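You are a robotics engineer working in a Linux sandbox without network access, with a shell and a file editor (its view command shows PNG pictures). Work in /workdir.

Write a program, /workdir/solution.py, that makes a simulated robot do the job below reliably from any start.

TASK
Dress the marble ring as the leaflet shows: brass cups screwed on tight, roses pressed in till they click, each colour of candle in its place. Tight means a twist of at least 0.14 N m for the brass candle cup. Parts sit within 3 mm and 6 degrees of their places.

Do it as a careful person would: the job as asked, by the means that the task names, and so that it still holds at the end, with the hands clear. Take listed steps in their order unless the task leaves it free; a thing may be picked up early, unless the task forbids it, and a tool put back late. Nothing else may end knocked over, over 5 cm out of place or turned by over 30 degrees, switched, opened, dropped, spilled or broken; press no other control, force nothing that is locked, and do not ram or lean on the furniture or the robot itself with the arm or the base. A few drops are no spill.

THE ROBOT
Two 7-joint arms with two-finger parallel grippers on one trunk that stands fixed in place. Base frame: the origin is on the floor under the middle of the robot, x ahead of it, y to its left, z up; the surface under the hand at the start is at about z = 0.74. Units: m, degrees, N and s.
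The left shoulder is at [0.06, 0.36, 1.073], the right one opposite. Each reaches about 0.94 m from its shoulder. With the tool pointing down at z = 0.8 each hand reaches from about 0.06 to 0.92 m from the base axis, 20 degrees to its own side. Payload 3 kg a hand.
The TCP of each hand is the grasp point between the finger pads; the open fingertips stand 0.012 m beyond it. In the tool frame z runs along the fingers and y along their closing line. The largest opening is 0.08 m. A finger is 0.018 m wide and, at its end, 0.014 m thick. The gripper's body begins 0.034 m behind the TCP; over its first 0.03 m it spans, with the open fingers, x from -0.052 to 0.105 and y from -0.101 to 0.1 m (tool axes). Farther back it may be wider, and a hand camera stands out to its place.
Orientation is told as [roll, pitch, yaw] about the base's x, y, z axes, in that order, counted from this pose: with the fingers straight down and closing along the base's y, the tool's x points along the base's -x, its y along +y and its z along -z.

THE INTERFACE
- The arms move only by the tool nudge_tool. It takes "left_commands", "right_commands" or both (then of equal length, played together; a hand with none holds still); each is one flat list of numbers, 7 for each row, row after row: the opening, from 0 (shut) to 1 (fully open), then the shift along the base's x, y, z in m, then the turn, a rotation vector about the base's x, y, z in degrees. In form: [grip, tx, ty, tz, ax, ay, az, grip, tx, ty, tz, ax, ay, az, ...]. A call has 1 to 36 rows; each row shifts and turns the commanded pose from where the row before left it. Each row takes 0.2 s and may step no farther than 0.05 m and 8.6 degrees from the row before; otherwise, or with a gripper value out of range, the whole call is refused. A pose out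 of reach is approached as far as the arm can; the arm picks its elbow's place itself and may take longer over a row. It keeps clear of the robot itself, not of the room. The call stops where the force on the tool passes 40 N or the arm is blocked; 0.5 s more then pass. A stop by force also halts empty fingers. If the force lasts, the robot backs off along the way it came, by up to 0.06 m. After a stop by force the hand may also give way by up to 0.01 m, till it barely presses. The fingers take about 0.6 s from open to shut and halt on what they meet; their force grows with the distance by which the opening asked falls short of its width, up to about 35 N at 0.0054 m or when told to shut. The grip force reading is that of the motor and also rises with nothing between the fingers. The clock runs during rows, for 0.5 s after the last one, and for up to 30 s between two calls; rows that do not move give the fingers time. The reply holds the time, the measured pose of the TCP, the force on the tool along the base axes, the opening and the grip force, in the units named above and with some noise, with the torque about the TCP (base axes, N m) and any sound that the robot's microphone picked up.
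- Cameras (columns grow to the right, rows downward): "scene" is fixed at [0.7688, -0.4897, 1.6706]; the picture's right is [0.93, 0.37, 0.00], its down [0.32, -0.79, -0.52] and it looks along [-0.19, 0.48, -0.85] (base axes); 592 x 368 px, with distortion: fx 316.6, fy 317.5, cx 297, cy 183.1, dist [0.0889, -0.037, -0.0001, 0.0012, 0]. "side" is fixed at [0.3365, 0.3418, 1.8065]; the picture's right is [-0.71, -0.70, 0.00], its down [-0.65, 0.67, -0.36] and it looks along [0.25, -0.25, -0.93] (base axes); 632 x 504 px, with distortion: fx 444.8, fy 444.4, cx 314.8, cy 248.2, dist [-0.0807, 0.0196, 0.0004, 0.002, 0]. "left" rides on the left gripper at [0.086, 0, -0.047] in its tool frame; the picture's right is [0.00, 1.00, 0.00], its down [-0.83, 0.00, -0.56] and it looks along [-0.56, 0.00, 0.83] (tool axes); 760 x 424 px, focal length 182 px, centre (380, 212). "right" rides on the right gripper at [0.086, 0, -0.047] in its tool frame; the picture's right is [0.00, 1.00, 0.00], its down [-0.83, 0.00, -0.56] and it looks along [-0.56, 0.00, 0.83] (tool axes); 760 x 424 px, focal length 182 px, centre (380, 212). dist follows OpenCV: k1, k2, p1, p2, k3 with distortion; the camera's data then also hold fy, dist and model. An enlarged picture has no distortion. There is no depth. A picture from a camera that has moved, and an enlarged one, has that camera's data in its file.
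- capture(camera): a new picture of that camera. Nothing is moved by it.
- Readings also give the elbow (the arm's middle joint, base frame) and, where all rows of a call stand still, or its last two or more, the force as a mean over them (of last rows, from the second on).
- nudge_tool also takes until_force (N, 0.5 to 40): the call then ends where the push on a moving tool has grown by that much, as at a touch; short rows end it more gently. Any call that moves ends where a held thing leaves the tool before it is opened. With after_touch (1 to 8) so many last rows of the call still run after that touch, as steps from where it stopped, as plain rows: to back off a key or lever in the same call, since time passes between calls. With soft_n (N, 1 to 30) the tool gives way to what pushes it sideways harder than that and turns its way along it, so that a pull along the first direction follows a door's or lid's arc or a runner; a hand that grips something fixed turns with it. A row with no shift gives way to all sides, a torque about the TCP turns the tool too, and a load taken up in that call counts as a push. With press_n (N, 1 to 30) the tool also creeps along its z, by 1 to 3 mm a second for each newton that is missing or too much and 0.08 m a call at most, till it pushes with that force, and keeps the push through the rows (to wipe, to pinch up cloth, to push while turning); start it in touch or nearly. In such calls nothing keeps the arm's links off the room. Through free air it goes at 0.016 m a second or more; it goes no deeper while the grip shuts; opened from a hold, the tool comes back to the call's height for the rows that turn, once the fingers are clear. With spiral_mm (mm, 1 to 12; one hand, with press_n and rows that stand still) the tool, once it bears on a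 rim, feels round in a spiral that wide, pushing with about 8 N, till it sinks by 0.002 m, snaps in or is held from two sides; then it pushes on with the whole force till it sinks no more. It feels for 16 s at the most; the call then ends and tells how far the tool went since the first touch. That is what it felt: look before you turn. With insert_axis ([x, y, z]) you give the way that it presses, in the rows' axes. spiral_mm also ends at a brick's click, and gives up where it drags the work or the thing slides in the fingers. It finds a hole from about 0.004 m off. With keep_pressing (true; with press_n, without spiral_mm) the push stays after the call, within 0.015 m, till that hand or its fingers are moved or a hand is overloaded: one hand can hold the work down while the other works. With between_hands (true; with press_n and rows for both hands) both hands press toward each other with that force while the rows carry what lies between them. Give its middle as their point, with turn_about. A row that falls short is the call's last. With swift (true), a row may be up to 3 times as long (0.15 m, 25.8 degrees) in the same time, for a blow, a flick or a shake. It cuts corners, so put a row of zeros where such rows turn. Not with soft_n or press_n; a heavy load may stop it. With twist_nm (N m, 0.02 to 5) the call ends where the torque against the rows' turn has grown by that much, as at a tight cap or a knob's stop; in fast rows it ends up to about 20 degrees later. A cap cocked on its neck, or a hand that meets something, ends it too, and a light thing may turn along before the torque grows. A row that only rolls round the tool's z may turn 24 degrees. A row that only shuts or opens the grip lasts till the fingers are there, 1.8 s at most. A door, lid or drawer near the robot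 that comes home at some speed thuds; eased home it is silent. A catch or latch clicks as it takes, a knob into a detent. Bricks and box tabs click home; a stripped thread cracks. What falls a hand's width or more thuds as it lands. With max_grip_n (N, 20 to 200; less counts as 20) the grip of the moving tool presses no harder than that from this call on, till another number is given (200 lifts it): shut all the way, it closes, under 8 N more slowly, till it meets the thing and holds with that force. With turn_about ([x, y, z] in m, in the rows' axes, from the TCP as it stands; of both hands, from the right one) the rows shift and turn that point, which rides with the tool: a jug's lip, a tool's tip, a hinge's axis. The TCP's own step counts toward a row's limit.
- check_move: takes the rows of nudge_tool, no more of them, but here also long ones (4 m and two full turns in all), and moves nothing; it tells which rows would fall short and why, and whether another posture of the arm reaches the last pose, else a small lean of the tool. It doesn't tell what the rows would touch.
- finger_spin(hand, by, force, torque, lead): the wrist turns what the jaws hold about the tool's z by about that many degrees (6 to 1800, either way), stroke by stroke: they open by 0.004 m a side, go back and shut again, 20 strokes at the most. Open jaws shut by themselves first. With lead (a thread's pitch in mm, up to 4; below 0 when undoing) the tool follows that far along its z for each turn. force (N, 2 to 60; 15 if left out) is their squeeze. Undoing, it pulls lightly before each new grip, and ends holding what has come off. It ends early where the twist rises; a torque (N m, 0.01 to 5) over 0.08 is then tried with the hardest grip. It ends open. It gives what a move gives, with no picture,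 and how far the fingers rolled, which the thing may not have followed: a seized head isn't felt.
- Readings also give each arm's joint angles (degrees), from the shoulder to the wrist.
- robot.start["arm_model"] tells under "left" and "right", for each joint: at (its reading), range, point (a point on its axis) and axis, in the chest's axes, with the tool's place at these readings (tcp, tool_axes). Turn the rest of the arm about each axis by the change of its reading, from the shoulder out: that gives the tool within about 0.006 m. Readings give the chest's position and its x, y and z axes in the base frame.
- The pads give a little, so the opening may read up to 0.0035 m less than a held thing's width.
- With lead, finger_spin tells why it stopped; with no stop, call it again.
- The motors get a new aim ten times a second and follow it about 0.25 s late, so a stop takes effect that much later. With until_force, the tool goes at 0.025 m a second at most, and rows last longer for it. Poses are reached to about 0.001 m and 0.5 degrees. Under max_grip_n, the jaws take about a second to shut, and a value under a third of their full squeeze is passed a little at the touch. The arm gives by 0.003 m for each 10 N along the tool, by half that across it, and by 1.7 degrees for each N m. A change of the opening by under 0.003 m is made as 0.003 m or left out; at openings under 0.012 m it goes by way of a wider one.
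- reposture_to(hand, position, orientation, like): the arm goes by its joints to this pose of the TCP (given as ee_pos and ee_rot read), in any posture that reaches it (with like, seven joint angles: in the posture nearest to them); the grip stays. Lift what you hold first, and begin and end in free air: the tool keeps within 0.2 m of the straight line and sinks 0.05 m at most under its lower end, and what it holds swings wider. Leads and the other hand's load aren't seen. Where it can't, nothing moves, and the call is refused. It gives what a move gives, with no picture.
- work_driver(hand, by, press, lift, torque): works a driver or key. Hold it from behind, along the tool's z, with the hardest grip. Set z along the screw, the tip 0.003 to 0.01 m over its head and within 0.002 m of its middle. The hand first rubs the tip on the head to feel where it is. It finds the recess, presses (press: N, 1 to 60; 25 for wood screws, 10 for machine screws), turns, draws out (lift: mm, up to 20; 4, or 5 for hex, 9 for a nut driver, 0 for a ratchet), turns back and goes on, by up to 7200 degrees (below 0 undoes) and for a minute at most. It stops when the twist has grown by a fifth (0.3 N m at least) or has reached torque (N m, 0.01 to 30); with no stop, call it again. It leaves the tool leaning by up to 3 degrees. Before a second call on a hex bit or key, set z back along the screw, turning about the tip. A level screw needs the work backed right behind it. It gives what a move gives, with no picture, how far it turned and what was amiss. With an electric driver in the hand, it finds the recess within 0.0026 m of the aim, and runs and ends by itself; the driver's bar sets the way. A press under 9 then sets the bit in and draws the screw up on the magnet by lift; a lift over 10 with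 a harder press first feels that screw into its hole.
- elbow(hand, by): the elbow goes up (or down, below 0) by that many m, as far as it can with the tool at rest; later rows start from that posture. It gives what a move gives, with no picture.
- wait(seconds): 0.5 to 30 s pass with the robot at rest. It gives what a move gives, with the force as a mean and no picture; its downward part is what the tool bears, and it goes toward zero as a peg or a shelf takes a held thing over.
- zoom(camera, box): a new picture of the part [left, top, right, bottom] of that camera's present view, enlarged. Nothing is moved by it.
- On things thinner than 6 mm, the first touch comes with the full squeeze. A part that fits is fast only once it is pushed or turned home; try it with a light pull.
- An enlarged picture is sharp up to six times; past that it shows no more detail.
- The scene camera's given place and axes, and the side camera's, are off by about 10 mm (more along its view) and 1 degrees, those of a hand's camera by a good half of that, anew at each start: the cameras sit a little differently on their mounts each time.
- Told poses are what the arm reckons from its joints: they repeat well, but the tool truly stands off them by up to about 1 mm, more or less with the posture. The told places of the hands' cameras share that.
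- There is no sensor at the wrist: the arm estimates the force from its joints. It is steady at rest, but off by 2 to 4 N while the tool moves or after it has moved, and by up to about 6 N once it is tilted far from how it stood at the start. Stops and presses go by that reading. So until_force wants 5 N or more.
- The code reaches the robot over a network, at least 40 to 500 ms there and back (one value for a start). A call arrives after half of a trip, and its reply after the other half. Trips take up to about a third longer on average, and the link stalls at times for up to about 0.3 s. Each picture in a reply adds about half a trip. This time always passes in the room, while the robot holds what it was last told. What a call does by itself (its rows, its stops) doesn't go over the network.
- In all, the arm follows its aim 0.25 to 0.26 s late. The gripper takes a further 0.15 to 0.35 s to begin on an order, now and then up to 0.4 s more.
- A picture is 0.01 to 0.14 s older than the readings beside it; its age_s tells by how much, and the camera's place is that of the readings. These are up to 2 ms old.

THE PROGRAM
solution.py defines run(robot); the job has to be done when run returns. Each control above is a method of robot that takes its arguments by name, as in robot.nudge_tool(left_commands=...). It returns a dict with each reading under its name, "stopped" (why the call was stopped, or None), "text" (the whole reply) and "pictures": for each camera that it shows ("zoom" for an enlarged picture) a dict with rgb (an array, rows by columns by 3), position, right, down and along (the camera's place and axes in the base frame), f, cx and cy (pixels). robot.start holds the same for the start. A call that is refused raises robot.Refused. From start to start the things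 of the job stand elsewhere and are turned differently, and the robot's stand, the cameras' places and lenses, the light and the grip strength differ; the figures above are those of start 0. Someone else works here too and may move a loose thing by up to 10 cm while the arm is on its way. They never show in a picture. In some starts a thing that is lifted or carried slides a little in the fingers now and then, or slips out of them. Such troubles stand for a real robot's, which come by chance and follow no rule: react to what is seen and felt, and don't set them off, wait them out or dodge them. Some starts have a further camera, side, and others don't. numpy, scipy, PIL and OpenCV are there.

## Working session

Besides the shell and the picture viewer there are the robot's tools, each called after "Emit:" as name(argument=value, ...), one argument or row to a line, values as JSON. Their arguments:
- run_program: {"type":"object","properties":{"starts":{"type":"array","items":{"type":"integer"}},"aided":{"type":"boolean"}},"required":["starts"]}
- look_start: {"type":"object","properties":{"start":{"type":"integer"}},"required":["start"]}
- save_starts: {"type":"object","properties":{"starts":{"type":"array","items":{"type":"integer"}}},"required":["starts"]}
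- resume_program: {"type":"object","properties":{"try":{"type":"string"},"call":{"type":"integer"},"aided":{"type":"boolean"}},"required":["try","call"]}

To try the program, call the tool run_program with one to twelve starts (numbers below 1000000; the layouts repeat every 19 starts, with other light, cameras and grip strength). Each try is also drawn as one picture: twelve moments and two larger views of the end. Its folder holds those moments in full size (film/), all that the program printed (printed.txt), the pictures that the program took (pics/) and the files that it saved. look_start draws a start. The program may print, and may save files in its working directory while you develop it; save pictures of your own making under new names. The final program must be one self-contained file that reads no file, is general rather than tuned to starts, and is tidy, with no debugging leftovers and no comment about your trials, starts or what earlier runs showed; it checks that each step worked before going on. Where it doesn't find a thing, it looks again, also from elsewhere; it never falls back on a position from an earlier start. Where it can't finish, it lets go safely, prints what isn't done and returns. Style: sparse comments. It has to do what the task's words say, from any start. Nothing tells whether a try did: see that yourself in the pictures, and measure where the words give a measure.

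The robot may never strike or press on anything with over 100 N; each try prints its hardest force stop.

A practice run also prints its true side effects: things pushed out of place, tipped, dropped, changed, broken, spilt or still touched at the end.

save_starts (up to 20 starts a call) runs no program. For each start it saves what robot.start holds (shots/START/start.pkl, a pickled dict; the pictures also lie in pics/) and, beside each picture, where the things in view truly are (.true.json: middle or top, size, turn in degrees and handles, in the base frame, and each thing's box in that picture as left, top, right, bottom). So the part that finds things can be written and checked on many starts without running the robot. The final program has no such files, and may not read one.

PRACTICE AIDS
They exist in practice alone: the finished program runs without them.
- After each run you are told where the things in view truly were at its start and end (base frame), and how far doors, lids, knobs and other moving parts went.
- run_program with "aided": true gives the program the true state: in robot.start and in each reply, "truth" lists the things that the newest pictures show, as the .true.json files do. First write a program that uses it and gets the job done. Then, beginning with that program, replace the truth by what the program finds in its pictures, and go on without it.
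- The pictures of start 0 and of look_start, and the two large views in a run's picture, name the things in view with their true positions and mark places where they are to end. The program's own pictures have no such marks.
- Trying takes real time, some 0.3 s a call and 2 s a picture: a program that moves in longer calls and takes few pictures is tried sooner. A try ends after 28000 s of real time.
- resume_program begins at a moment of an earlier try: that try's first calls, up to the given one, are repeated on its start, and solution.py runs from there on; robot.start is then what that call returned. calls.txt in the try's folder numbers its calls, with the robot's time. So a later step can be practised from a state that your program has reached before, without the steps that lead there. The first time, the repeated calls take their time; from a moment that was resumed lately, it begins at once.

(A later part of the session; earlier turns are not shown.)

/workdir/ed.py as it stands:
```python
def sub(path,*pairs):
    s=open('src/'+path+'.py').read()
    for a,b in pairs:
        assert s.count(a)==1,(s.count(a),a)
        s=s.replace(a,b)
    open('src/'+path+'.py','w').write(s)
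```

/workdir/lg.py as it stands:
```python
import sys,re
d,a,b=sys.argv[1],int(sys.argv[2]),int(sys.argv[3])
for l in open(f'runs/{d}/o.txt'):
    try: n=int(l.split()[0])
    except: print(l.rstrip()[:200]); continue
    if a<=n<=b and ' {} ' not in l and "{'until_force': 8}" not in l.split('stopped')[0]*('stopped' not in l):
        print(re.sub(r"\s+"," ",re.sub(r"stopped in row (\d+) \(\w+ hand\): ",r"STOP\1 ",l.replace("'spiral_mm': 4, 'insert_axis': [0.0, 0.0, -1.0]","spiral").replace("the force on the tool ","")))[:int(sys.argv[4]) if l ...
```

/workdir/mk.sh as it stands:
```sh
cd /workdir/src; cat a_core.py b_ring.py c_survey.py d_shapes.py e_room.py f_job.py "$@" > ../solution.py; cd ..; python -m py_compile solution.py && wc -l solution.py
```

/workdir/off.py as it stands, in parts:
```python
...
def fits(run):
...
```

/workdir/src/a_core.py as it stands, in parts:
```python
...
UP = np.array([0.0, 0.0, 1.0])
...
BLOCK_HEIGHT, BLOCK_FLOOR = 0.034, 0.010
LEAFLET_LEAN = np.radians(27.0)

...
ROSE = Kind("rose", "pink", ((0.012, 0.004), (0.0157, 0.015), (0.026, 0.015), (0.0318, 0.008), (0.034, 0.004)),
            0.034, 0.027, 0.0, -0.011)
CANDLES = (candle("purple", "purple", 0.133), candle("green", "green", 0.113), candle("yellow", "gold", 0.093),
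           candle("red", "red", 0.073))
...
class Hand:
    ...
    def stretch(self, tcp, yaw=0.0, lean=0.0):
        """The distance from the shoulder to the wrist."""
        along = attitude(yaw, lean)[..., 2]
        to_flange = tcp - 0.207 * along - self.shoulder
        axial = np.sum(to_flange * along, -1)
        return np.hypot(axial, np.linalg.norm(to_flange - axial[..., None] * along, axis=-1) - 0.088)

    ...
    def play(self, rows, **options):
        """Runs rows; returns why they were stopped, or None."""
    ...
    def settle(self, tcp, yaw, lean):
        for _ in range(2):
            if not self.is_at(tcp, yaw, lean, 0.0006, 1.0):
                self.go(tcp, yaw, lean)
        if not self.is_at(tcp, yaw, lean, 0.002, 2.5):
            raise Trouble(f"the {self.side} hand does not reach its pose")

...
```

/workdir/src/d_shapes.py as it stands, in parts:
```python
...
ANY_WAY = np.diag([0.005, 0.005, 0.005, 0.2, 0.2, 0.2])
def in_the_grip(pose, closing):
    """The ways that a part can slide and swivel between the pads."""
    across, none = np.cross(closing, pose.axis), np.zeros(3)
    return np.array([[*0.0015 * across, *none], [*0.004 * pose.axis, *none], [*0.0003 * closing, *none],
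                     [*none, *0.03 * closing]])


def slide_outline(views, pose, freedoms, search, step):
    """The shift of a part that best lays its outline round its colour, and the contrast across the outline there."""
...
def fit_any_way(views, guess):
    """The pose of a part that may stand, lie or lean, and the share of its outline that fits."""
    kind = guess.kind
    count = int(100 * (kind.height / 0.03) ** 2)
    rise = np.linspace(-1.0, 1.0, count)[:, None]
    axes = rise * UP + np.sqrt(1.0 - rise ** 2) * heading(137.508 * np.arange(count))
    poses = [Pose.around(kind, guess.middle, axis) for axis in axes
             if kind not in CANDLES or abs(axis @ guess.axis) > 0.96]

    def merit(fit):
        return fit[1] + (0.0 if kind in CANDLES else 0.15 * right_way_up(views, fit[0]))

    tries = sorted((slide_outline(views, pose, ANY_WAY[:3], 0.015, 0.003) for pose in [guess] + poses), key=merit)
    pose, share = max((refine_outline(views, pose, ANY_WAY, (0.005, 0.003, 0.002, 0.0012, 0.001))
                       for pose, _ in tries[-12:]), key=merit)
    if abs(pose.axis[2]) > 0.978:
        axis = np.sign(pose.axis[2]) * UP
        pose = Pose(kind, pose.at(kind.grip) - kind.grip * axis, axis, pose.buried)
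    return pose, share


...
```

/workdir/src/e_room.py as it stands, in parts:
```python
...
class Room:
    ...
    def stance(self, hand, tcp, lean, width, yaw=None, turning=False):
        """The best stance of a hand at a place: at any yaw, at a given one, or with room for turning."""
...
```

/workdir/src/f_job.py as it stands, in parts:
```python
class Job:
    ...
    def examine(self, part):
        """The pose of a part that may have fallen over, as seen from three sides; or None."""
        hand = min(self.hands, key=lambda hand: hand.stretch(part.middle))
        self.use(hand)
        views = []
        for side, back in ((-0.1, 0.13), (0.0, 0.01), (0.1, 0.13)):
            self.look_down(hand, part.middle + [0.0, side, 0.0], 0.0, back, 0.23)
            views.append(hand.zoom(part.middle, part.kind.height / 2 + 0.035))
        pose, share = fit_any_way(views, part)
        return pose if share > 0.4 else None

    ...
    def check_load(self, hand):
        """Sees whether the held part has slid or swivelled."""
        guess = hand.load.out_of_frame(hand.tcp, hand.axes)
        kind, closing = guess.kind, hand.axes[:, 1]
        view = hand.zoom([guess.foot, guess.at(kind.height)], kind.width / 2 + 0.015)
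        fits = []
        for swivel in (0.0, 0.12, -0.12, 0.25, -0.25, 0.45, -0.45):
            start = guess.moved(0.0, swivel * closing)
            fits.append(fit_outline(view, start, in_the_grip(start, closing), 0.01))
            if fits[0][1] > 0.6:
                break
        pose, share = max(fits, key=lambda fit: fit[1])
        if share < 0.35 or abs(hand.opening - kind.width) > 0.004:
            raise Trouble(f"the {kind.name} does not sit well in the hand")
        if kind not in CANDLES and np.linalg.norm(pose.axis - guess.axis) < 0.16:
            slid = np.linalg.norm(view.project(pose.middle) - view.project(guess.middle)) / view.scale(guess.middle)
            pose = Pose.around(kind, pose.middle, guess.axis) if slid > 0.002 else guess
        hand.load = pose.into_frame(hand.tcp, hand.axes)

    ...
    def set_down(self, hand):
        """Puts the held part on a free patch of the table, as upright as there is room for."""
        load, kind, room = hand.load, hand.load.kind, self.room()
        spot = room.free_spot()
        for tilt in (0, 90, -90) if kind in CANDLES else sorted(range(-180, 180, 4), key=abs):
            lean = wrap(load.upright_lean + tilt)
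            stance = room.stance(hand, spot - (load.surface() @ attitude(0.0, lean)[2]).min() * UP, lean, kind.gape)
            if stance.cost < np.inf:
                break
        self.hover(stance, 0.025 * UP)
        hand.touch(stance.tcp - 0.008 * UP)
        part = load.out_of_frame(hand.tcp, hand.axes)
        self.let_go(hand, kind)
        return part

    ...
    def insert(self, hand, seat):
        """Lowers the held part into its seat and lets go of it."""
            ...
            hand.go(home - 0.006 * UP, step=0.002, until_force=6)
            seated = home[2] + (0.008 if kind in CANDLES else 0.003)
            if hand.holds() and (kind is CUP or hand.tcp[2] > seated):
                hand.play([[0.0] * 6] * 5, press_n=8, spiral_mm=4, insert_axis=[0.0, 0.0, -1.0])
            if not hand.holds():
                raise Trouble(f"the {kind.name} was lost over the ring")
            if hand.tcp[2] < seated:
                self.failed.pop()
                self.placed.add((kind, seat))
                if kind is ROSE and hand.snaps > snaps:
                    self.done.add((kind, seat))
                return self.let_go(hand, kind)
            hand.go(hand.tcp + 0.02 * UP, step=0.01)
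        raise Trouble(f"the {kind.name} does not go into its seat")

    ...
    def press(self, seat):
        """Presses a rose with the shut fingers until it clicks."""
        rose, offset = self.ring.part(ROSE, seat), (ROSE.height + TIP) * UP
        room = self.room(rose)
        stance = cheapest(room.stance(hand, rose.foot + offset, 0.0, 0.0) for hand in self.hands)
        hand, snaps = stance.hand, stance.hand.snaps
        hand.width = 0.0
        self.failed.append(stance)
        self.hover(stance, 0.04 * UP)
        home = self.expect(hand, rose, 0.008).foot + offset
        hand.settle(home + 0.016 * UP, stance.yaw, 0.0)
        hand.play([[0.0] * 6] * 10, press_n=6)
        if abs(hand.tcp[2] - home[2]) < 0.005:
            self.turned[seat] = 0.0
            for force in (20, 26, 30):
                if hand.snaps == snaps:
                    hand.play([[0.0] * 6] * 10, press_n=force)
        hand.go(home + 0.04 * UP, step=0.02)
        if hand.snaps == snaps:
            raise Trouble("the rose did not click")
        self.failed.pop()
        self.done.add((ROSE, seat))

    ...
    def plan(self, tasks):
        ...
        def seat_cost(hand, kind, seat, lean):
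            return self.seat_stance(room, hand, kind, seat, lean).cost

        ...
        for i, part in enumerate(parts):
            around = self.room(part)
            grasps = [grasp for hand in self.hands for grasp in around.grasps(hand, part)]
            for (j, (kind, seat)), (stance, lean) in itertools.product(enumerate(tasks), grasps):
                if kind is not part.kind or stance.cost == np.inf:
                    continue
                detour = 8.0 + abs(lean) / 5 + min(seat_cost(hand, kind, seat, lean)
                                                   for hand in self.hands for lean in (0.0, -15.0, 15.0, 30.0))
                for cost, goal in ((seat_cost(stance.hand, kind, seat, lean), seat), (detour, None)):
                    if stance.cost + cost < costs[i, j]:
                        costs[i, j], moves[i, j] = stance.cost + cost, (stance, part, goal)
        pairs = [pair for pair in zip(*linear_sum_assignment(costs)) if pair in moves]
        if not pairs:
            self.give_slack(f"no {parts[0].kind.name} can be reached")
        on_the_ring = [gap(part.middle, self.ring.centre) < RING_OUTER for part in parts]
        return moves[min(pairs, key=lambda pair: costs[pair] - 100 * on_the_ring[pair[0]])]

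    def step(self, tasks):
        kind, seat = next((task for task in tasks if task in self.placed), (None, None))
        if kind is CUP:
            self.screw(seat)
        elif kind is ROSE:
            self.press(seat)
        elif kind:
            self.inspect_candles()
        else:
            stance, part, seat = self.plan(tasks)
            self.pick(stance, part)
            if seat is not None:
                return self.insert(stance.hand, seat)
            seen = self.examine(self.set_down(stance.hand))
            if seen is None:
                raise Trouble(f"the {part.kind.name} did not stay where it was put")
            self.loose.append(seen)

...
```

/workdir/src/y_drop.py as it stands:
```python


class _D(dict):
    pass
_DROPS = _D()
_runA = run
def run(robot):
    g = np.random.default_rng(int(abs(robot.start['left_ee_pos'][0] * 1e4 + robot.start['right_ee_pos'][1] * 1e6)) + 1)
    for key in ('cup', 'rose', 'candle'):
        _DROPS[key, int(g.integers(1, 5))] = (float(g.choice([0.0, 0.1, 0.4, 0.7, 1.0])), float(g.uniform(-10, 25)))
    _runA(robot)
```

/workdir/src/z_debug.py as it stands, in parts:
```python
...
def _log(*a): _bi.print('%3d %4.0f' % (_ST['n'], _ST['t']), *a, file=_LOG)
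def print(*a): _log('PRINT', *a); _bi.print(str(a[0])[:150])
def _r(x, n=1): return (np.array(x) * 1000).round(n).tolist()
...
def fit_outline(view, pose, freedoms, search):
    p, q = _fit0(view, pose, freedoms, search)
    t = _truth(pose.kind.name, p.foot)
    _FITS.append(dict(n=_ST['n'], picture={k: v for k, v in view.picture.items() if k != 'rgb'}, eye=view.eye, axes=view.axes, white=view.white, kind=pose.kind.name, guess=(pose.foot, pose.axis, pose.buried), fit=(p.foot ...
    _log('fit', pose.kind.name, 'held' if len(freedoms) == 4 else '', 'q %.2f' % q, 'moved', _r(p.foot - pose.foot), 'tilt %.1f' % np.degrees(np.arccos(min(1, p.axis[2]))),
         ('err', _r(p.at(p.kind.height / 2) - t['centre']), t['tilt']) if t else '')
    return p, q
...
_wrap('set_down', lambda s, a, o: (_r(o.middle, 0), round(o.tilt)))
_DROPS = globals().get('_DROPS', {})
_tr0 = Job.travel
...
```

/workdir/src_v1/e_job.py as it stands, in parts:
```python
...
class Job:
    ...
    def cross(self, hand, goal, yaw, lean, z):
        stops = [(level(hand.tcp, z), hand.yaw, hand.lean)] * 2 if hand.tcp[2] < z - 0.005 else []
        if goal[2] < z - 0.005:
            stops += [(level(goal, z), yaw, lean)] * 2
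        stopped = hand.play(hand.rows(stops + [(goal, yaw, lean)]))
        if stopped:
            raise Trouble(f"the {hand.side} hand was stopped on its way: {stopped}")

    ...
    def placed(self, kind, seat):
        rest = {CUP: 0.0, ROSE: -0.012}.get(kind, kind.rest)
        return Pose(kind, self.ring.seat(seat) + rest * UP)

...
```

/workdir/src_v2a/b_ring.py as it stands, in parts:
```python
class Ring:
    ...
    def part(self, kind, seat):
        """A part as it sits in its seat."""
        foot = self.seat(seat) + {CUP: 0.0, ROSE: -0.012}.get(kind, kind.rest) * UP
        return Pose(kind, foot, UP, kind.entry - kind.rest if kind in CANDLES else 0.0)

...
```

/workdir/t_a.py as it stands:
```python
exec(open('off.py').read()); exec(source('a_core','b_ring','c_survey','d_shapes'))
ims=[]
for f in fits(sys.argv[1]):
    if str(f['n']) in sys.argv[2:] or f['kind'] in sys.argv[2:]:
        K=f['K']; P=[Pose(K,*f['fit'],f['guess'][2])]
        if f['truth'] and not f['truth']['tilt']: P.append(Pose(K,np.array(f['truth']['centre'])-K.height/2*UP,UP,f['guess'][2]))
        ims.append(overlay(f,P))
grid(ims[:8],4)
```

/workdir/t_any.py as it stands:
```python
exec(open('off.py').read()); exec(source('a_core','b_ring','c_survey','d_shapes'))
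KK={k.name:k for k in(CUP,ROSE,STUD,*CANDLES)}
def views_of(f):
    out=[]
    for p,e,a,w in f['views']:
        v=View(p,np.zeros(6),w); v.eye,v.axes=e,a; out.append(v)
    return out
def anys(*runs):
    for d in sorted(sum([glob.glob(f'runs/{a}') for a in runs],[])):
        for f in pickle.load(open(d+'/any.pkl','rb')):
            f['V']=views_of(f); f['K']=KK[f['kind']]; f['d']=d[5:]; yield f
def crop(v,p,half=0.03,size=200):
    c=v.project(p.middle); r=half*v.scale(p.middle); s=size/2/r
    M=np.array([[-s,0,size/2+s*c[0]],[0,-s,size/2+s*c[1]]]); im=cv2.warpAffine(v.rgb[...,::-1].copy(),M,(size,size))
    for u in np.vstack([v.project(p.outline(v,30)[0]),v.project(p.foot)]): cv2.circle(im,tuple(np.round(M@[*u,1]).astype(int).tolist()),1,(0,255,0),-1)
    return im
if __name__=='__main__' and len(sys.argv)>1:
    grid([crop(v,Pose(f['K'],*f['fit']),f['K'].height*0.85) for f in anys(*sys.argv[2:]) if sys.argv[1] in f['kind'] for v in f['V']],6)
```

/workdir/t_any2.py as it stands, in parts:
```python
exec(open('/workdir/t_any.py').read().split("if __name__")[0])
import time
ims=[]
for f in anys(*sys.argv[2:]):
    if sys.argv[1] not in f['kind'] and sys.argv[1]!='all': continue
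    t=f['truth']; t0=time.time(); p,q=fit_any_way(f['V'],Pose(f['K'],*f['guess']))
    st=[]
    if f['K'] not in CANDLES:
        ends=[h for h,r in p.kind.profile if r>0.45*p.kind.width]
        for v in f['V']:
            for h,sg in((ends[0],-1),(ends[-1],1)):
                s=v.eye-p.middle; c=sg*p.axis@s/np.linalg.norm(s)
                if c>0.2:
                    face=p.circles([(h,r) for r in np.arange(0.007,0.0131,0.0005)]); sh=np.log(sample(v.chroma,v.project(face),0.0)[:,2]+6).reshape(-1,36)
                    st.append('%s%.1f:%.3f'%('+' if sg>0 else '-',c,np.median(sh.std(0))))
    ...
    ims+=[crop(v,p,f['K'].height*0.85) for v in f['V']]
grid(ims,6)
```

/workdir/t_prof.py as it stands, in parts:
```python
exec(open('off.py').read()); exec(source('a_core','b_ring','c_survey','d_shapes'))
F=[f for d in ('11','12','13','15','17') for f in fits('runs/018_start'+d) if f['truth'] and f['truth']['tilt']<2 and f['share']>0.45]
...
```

```bash
cd /workdir; python lg.py 019_start18 1096 1124 175; echo; python lg.py 019_start18 1159 1183 175;  python lg.py 019_start18 1218 1245 175
```

```text
1096 2245 NOTE any rose q 1.00 guess [467.0, 141.0, 763.0] tilt 0 fit tilt 0 to 0 ('err', [-1.2, -0.2, -0.2], 0) 
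1096 2245 take_survey [('yell', [667.0, -228.0, 750.0], 0), ('rose', [467.0, 140.0, 740.0], 0), ('red ', [765.0, -370.0, 740.0], 0), ('gree', [644.0, -393.0, 750.0], 0), ('pur
1096 2245 plan ('right c0.7 [467.0, 140.0, 767.0] yaw 1 lean 0 span 0', 'rose', 2) 
1100 2257 hover right c0.7 [467.0, 140.0, 767.0] yaw 1 lean 0 span 0 
1101 2257 fit rose q 1.00 moved [2.0, 0.1, 0.0] tilt 0.0 ('err', [0.7, -0.1, -0.2], 0) 
1103 2261 fit rose q 1.00 moved [-0.2, -0.2, 0.0] tilt 0.0 ('err', [0.6, -0.3, -0.2], 0) 
1105 2263 fit rose q 0.97 moved [-0.4, 0.0, 0.0] tilt 0.0 ('err', [0.1, -0.3, -0.2], 0) 
1108 2267 pick ([0.2, 0.0, 27.0], 0.0294) 
1110 2274 hover right c0.5 [582.0, -143.0, 780.0] yaw 173 lean -0 span 0 
1111 2274 aim (2, [0.2, -0.3, 0.0]) 
1112 2274 fit rose held q 0.91 moved [-2.8, 0.9, -0.7] tilt 3.7 ('err', [-2.3, 0.7, -0.7], 0) 
1116 2280 nudge r {'until_force': 6} [581.6, -143.8, 779.9] [0.3, -0.2, 172.8] F [0.9, 0.8, 2.4] o 0.0294 STOP10 changed by as mu 
1118 2283 insert 2 
1120 2287 hover right c0.2 [582.0, -143.0, 798.0] yaw 73 lean 0 span 0 
1121 2287 fit rose q 0.92 moved [0.7, -0.0, 0.0] tilt 0.0 ('err', [0.5, -0.2, -0.9], 0) 
1123 2291 nudge r {'press_n': 6} [582.8, -143.0, 804.9] [0.4, 0.1, 72.3] F [0.1, 0.2, 1.8] o 0.0 
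1124 2292 press TROUBLE the rose did not click 
1124 2292 PRINT Setback: the rose did not click. 

1159 2354 NOTE any rose q 0.96 guess [582.0, -144.0, 763.0] tilt 0 fit tilt 0 to 0 ('err', [0.2, -1.1, 0.3], 0) 
1159 2354 take_survey [('yell', [667.0, -228.0, 750.0], 0), ('rose', [582.0, -144.0, 753.0], 0), ('red ', [765.0, -370.0, 740.0], 0), ('gree', [644.0, -393.0, 750.0], 0), ('pu
1159 2354 plan ('right c0.4 [582.0, -144.0, 780.0] yaw 172 lean 0 span 0', 'rose', 2) 
1162 2364 hover right c0.4 [582.0, -144.0, 780.0] yaw 172 lean 0 span 0 
1163 2364 fit rose q 1.00 moved [-0.2, 0.3, 0.0] tilt 0.0 ('err', [-0.0, -0.8, 0.3], 0) 
1165 2367 fit rose q 1.00 moved [0.3, 0.1, 0.0] tilt 0.0 ('err', [0.3, -0.7, 0.3], 0) 
1167 2370 fit rose q 0.93 moved [-0.1, -0.2, 0.0] tilt 0.0 ('err', [0.2, -0.9, 0.3], 0) 
1169 2373 pick ([0.0, 0.0, 27.1], 0.0294) 
1170 2374 hover right c0.5 [582.0, -144.0, 780.0] yaw 173 lean 0 span 0 
1171 2374 aim (2, [-0.1, 0.1, 0.0]) 
1172 2374 fit rose held q 0.90 moved [-3.4, 0.9, -1.7] tilt 4.0 ('err', [-2.1, -0.1, -1.7], 1) 
1175 2379 nudge r {'until_force': 6} [582.4, -143.3, 780.5] [-0.2, -0.1, 172.7] F [0.9, 0.5, 2.3] o 0.0294 STOP11 changed by as mu 
1177 2382 insert 2 
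1179 2384 hover right c0.4 [582.0, -144.0, 798.0] yaw 163 lean 0 span 0 
1180 2384 fit rose q 0.96 moved [-1.1, 0.8, 0.0] tilt 0.0 ('err', [-0.8, 0.2, -0.9], 0) 
1182 2388 nudge r {'press_n': 6} [581.2, -143.3, 803.2] [0.1, -0.1, 162.7] F [0.9, 1.3, 1.2] o 0.0 
1183 2389 press TROUBLE the rose did not click 
1183 2389 PRINT Setback: the rose did not click. 
1218 2453 NOTE any rose q 0.99 guess [582.0, -143.0, 771.0] tilt 0 fit tilt 0 to 0 ('err', [0.2, -0.5, 0.2], 0) 
1218 2453 take_survey [('yell', [667.0, -228.0, 750.0], 0), ('rose', [582.0, -143.0, 753.0], 0), ('red ', [765.0, -370.0, 740.0], 0), ('gree', [644.0, -393.0, 750.0], 0), ('pu
1218 2453 plan ('left c1.2 [582.0, -143.0, 780.0] yaw -189 lean 0 span 0', 'rose', 2) 
1221 2467 hover left c1.2 [582.0, -143.0, 780.0] yaw -189 lean 0 span 0 
1222 2467 fit rose q 1.00 moved [-1.1, 1.0, 0.0] tilt 0.0 ('err', [-0.8, 0.5, 0.2], 0) 
1224 2470 fit rose q 1.00 moved [0.0, 0.1, 0.0] tilt 0.0 ('err', [-0.8, 0.6, 0.2], 0) 
1226 2472 fit rose q 0.97 moved [-0.0, -0.3, 0.0] tilt 0.0 ('err', [-0.9, 0.3, 0.2], 0) 
1230 2477 pick ([-0.4, 0.0, 26.8], 0.0296) 
1233 2480 hover left c1.2 [581.0, -143.0, 780.0] yaw -189 lean -0 span 0 
1234 2480 aim (2, [-0.4, 0.5, 0.0]) 
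1235 2480 fit rose held q 0.93 moved [-4.1, 0.5, -1.0] tilt 4.9 ('err', [-4.1, 0.5, -1.6], 0) 
1238 2486 nudge l {'until_force': 6} [582.2, -143.2, 780.0] [-0.1, -0.6, 170.9] F [0.8, -0.1, 0.6] o 0.0296 STOP11 changed by as muc 
1240 2488 insert 2 
1243 2495 hover left c0.9 [581.0, -143.0, 798.0] yaw -44 lean 0 span 0 
1244 2495 fit rose q 0.96 moved [1.0, -0.6, 0.0] tilt 0.0 ('err', [0.2, -0.8, -0.9], 0) 
```

```bash
cd /workdir; python lg.py 019_start18 570 587 175; echo; python lg.py 019_start18 623 664 175 | grep -v "fit rose q"; echo; python lg.py 019_start18 691 694 175; echo;  python lg.py 019_start18 1041 1056 175| grep -v "fit rose q"; python t_a.py runs/019_start18 514 1112 1235 451
```

```text
570 1320 NOTE any rose q 0.97 guess [584.0, -130.0, 777.0] tilt 0 fit tilt 48 to 148 ('err', [-0.1, 0.2, -1.3], 51) 
570 1320 take_survey [('yell', [667.0, -228.0, 750.0], 0), ('rose', [697.0, 102.0, 740.0], 0), ('rose', [598.0, -139.0, 763.0], 48), ('red ', [765.0, -370.0, 740.0], 0), ('gre
570 1320 plan ('right c3.8 [580.0, -129.0, 781.0] yaw 149 lean 15 span 0', 'rose', 2) 
572 1329 hover right c3.8 [580.0, -129.0, 781.0] yaw 149 lean 15 span 0 
573 1329 fit rose q 0.97 moved [-0.0, 0.1, 0.0] tilt 48.3 ('err', [-0.2, 0.3, -1.3], 51) 
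575 1332 fit rose q 0.92 moved [0.9, -0.1, 0.0] tilt 48.3 ('err', [0.7, 0.3, -1.3], 51) 
577 1335 fit rose q 0.81 moved [-0.9, -0.1, 0.0] tilt 48.3 ('err', [-0.1, 0.2, -1.3], 51) 
580 1339 pick ([15.1, 0.0, 22.2], 0.0296) 
580 1339 hover TROUBLE there is no room for the hand 
580 1339 insert TROUBLE there is no room for the hand 
580 1339 PRINT Setback: there is no room for the hand. 
583 1349 hover right c3.7 [468.0, 140.0, 767.0] yaw 1 lean -30 span 0 
584 1352 nudge r {'until_force': 5} [468.3, 139.6, 765.7] [0.3, -29.5, 0.6] F [0.9, 0.7, 1.3] o 0.0296 STOP16 changed by as mu 
585 1354 nudge r {'until_force': 5} [468.1, 140.1, 765.8] [-0.3, -29.6, 0.9] F [0.9, 0.6, 1.8] o 0.0296 STOP3 changed by as muc 
587 1356 set_down ([468.0, 140.0, 762.0], 4) 

623 1420 NOTE any rose q 0.93 guess [491.0, 142.0, 763.0] tilt 0 fit tilt 95 to 4 ('err', [-0.9, -0.1, 0.5], 90) 
623 1420 take_survey [('yell', [667.0, -228.0, 750.0], 0), ('rose', [469.0, 141.0, 757.0], 95), ('rose', [697.0, 102.0, 740.0], 0), ('red ', [765.0, -370.0, 740.0], 0), ('gree
623 1420 plan ('left c0.5 [697.0, 102.0, 767.0] yaw 3 lean 0 span 0', 'rose', 4) 
624 1425 hover left c0.5 [697.0, 102.0, 767.0] yaw 3 lean 0 span 0 
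632 1435 pick ([-0.4, 0.0, 27.1], 0.0294) 
633 1440 hover left c1.8 [662.0, -68.0, 780.0] yaw -90 lean -0 span 0 
634 1440 aim (4, [-1.4, 1.4, 0.0]) 
635 1440 fit rose held q 0.94 moved [-0.0, -3.8, -1.7] tilt 3.6 ('err', [-0.9, -1.7, -1.7], 1) 
637 1444 nudge l {'until_force': 6} [661.5, -65.2, 780.2] [-0.1, 0.1, -90.3] F [-0.5, 0.3, -2.0] o 0.0294 STOP11 changed by as muc 
639 1447 insert 4 
641 1456 hover right c0.2 [662.0, -68.0, 798.0] yaw -49 lean 0 span 0 
644 1460 nudge r {'press_n': 6} [662.8, -68.4, 799.3] [0.1, -0.1, -49.3] F [-1.1, 0.0, 7.2] o 0.0 
645 1462 nudge r {'press_n': 20} [662.9, -67.5, 798.5] [0.3, -0.1, -49.3] F [-3.1, 1.1, 20.4] o 0.0 ['heard: snap'] 
646 1464 press ('DONE', 4) 
646 1464 plan ('left c6.0 [496.0, 143.0, 759.0] yaw 3 lean 40 span 0', 'rose', None) 
650 1473 hover left c6.0 [496.0, 143.0, 759.0] yaw 3 lean 40 span 0 
657 1482 pick ([19.0, 0.0, 18.5], 0.0292) 
660 1488 hover left c3.1 [468.0, 140.0, 767.0] yaw 2 lean -31 span 0 
661 1491 nudge l {'until_force': 5} [468.3, 140.6, 766.8] [0.4, -31.1, 1.3] F [-2.3, 0.3, 0.0] o 0.0292 STOP15 changed by as muc 
662 1492 nudge l {'until_force': 5} [468.2, 140.4, 766.8] [0.4, -31.2, 1.3] F [-2.4, 0.2, -0.3] o 0.0292 STOP3 changed by as much 
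664 1495 set_down ([471.0, 140.0, 762.0], 24) 

691 1539 NOTE any rose q 0.56 guess [467.0, 140.0, 762.0] tilt 16 fit tilt 146 to 175 ('err', [3.1, -0.5, 10.6], 90) 
691 1539 plan ('left c5.3 [483.0, 140.0, 764.0] yaw -188 lean 48 span 0', 'rose', None) 
694 1550 hover TROUBLE the left hand does not reach its pose 
694 1550 pick TROUBLE the left hand does not reach its pose 
694 1550 PRINT Setback: the left hand does not reach its pose. 

1041 2148 NOTE any rose q 0.99 guess [470.0, 140.0, 754.0] tilt 72 fit tilt 49 to -61 ('err', [-0.1, -1.0, -0.9], 50) 
1041 2148 plan ('left c4.1 [474.0, 135.0, 758.0] yaw -59 lean 40 span 0', 'rose', 2) 
1044 2157 hover left c4.1 [474.0, 135.0, 758.0] yaw -59 lean 40 span 0 
1051 2166 pick ([3.6, 0.0, 26.7], 0.0294) 
1054 2172 hover TROUBLE the left hand does not reach its pose 
1054 2172 insert TROUBLE the left hand does not reach its pose 
1054 2172 PRINT Setback: the left hand does not reach its pose. 
```

View /workdir/v/a.png

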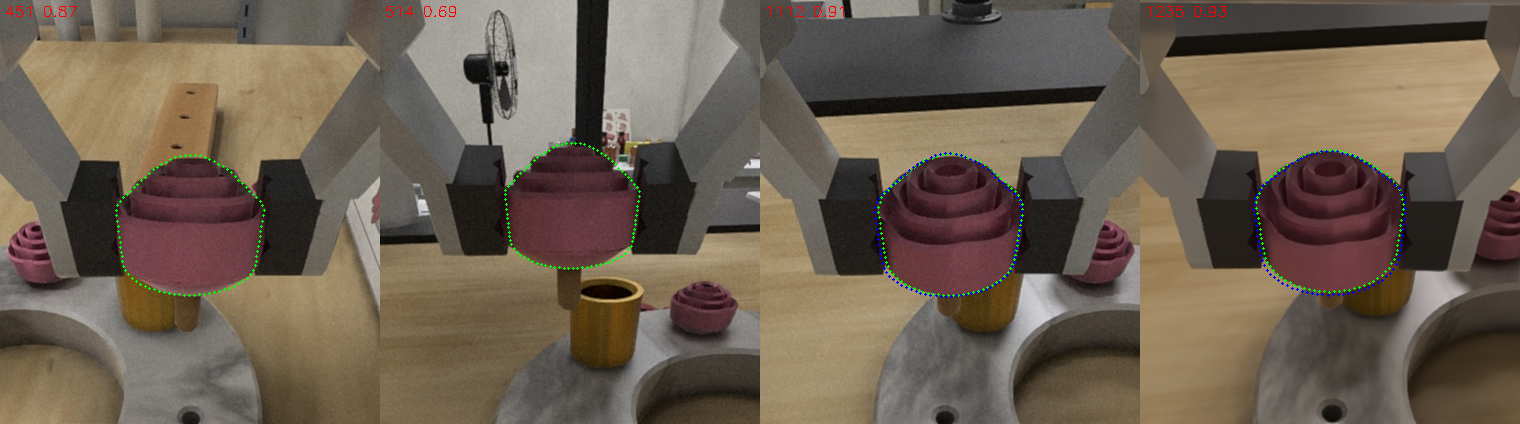

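```bash
cd /workdir; python - <<'E'
import re
L=open('runs/019_start18/calls.txt').read().split('\n')
print(len(L)); 
for l in L:
    m=re.match(r'\s*(\d+)',l)
    if m and int(m[1]) in (692,693,694,1052,1053,1054): print(l[:260],'...',l[-200:])
E
grep -n "^69[2-4]\|^105[2-4]" runs/019_start18/o.txt | cut -c1-330; ls runs/019_start18 | head -20
```

```text
1478
692 1548.1 s nudge_tool ... 692 1548.1 s nudge_tool
693 1549.0 s nudge_tool ... 693 1549.0 s nudge_tool
694 1549.9 s nudge_tool ... 694 1549.9 s nudge_tool
1052 2169.8 s nudge_tool ... 1052 2169.8 s nudge_tool
1053 2170.7 s nudge_tool ... 1053 2170.7 s nudge_tool
1054 2171.6 s nudge_tool ... 1054 2171.6 s nudge_tool
325:694 1550 hover TROUBLE the left hand does not reach its pose
326:694 1550 pick TROUBLE the left hand does not reach its pose
327:694 1550 PRINT Setback: the left hand does not reach its pose.
484:1054 2172 hover TROUBLE the left hand does not reach its pose
485:1054 2172 insert TROUBLE the left hand does not reach its pose
486:1054 2172 PRINT Setback: the left hand does not reach its pose.
any.pkl
calls.txt
film
film.png
fits.pkl
o.txt
pics
printed.txt
solution.py
sur.pkl
```

```bash
cd /workdir; python - <<'E'
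exec(open('ed.py').read())
sub('d_shapes',("""    \"\"\"The ways that a part can slide and swivel between the pads.\"\"\"
    across, none = np.cross(closing, pose.axis), np.zeros(3)
    return np.array([[*0.0015 * across, *none], [*0.004 * pose.axis, *none], [*0.0003 * closing, *none],
                     [*none, *0.03 * closing]])""","""    \"\"\"The ways that a part can slide and swivel between the pads. A rose's round outline shows no swivel.\"\"\"
    across, none = np.cross(closing, pose.axis), np.zeros(3)
    slides = [[*0.001 * across, *none], [*0.004 * pose.axis, *none], [*0.0003 * closing, *none]]
    return np.array(slides if pose.kind is ROSE else slides + [[*none, *0.03 * closing]])"""),
("""    kind = guess.kind
    count = int(100""","""    kind = guess.kind
    guess, _ = slide_outline(views, guess, ANY_WAY[:3], 0.035, 0.005)
    count = int(100"""),
("if abs(pose.axis[2]) > 0.978:","if abs(pose.axis[2]) > 0.987:"))
sub('f_job',("""            if fits[0][1] > 0.6:
""","""            if fits[0][1] > 0.6 or kind is ROSE:
"""),
("""        hand.settle(home + 0.016 * UP, stance.yaw, 0.0)
        hand.play([[0.0] * 6] * 10, press_n=6)
""","""        hand.settle(home + 0.012 * UP, stance.yaw, 0.0)
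        hand.play([[0.0] * 6] * 15, press_n=10)
"""),
("""        \"\"\"Puts the held part on a free patch of the table, as upright as there is room for.\"\"\"""",
"""        \"\"\"Puts the held part on a free patch of the table, as near upright as it will stay and there is room for.\"\"\""""),
("""        for tilt in (0, 90, -90) if kind in CANDLES else sorted(range(-180, 180, 4), key=abs):
""","""        tilts = (0, 90, -90) if kind in CANDLES else range(-180, 180, 5)
        for tilt in sorted(tilts, key=lambda tilt: abs(abs(tilt) - (ROSE_LYING if kind is ROSE else 0))):
"""),
("seat_cost(stance.hand, kind, seat, lean), seat)","seat_cost(stance.hand, kind, seat, 1.12 * lean), seat)"),
("return pose if share > 0.4 else None","return pose if share > 0.5 else None"),
("""            if seat is not None:
                return self.insert(stance.hand, seat)
""","""            if seat is not None:
                try:
                    return self.insert(stance.hand, seat)
                finally:
                    self.placed.add((part.kind, seat))      # a part that slipped out may be in its seat, too
"""),
("""                self.placed.add((kind, seat))
                if kind is ROSE and""","""                if kind is ROSE and"""))
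sub('a_core',("LEAFLET_LEAN =","ROSE_LYING = 50                     # the tilt at which a rose rests on its stem and its rim\nLEAFLET_LEAN ="))
s=open('src/z_debug.py').read().replace("len(freedoms) == 4","len(freedoms) in (3, 4)")
s=s.replace("_DROPS = globals()","""_se0 = Hand.settle
def _se(self, tcp, yaw, lean):
    try: _se0(self, tcp, yaw, lean)
    except Trouble:
        _log('NOTE short', self.side, _r(tcp, 0), round(yaw), round(lean), 'at', _r(self.tcp, 0), round(self.yaw), round(self.lean), self.reply[self.side + '_joint angles'], 'stretch %.3f' % self.stretch(tcp, yaw, lean)); raise
Hand.settle = _se
_DROPS = globals()""")
open('src/z_debug.py','w').write(s)
E
python t_any2.py all '018*' '019*' | cut -c1-150
```

```text
018_start12 154 cup q0.97 tilt 0 to 0 true 0 err [-0.8 -0.6 -1.3] +0.8:0.172 +1.0:0.145 +0.8:0.188 1.9s
018_start16 368 rose q0.93 tilt 141 to 99 true 140 err [-1.4  1.2 -1.2] -0.8:0.013 -0.7:0.015 -0.3:0.020 2.2s
018_start16 484 rose q1.00 tilt 90 to 161 true 90 err [-1.   0.7 -1.1] +0.4:0.124 +0.5:0.246 2.2s
018_start16 505 rose q0.99 tilt 49 to 87 true 50 err [ 0.   1.1 -0.7] +0.4:0.224 +0.7:0.321 +0.8:0.299 2.1s
018_start17 361 rose q1.00 tilt 0 to 0 true 0 err [-0.3  0.  -0.1] +0.8:0.274 +1.0:0.263 +0.8:0.256 2.1s
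018_start18 282 cup q0.93 tilt 0 to 0 true 0 err [-0.6 -0.2 -1.3] +0.9:0.118 +1.0:0.162 +0.9:0.171 1.7s
018_start18 406 rose q1.00 tilt 49 to -135 true 50 err [-2.  -0.5  0.1] +1.0:0.260 +0.7:0.249 +0.6:0.245 1.7s
018_start18 471 rose q0.98 tilt 51 to -11 true 51 err [ 0.1 -0.6 -0.9] +0.3:0.196 +0.7:0.412 1.8s
018_start18 582 rose q0.98 tilt 180 to -180 true 180 err [-0.9 -0.4 -1.9] -0.9:0.009 -1.0:0.011 -0.9:0.013 1.8s
019_start18 218 cup q0.94 tilt 0 to 0 true 0 err [-0.6  0.1 -0.3] +0.9:0.099 +1.0:0.206 +0.8:0.156 1.5s
019_start18 434 rose q0.85 tilt 13 to -9 true 14 err [ 0.2  0.4 -1.3] +0.7:0.284 +1.0:0.295 +0.7:0.286 1.8s
019_start18 499 rose q0.96 tilt 51 to 91 true 52 err [ 0.2  0.3 -0.8] +0.3:0.082 +0.7:0.326 +0.9:0.331 1.9s
019_start18 570 rose q0.97 tilt 48 to 146 true 51 err [-0.2  0.2 -1.4] +0.7:0.271 +0.7:0.288 +1.0:0.216 2.0s
019_start18 623 rose q0.94 tilt 89 to 2 true 90 err [-0.9  0.1  0.1] -0.3:0.024 -0.4:0.023 2.2s
019_start18 670 rose q0.94 tilt 92 to 0 true 90 err [-0.7  0.2  0.3] -0.5:0.017 -0.5:0.021 2.1s
019_start18 691 rose q0.94 tilt 92 to 3 true 90 err [-0.3  0.9  0.6] -0.6:0.017 -0.5:0.025 2.1s
019_start18 729 rose q0.93 tilt 94 to 4 true 90 err [-0.3  0.6 -0.1] -0.5:0.024 -0.5:0.020 2.0s
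019_start18 748 rose q0.93 tilt 92 to 2 true 90 err [-0.5  0.1 -0.3] -0.6:0.018 -0.5:0.014 2.1s
019_start18 772 rose q0.86 tilt 180 to -180 true 180 err [-2.2  0.3 -1.5] -0.8:0.008 -1.0:0.008 -0.7:0.013 2.2s
019_start18 809 rose q0.99 tilt 180 to -180 true 180 err [-1.5  0.6 -2.3] -0.9:0.012 -1.0:0.009 -0.8:0.010 2.2s
019_start18 833 rose q0.91 tilt 92 to 2 true 90 err [-0.9 -0.5 -0.6] -0.5:0.022 -0.5:0.020 2.2s
019_start18 857 rose q0.85 tilt 180 to -180 true 180 err [ 0.1 -0.1 -2.1] -0.7:0.010 -1.0:0.010 -0.8:0.013 2.0s
019_start18 892 rose q0.99 tilt 180 to -180 true 180 err [-0.9 -0.3 -2.2] -0.9:0.013 -1.0:0.010 -0.9:0.014 2.5s
019_start18 915 rose q0.87 tilt 93 to 3 true 90 err [-0.3  0.1  0.5] -0.4:0.026 -0.4:0.028 2.5s
019_start18 937 rose q0.83 tilt 180 to -180 true 180 err [ 0.6 -0.3 -2.1] -0.8:0.012 -1.0:0.007 -0.8:0.016 2.3s
019_start18 974 rose q0.97 tilt 180 to -180 true 180 err [-0.5 -0.3 -2.1] -0.9:0.008 -1.0:0.011 -0.8:0.016 2.4s
019_start18 995 rose q0.93 tilt 93 to 1 true 90 err [-0.2  0.4 -0.5] -0.5:0.021 -0.5:0.020 2.4s
019_start18 1018 rose q0.94 tilt 93 to -1 true 90 err [-0.4 -0.2 -0.6] -0.6:0.020 -0.3:0.021 -0.6:0.014 2.5s
019_start18 1041 rose q0.99 tilt 48 to -62 true 50 err [ 0.1 -1.  -1.2] +0.5:0.262 +0.6:0.277 2.5s
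019_start18 1096 rose q1.00 tilt 0 to 0 true 0 err [-1.2 -0.2 -0.2] +0.9:0.279 +1.0:0.300 +0.9:0.269 2.4s
019_start18 1159 rose q0.96 tilt 0 to 0 true 0 err [ 0.2 -1.1  0.3] +0.8:0.271 +1.0:0.289 +0.8:0.261 2.3s
019_start18 1218 rose q1.00 tilt 0 to 0 true 0 err [ 0.2 -0.5  0.3] +0.8:0.285 +1.0:0.273 +0.8:0.251 2.4s
```

```bash
cd /workdir; sh mk.sh y_drop.py z_debug.py
```

```text
1474 solution.py
```

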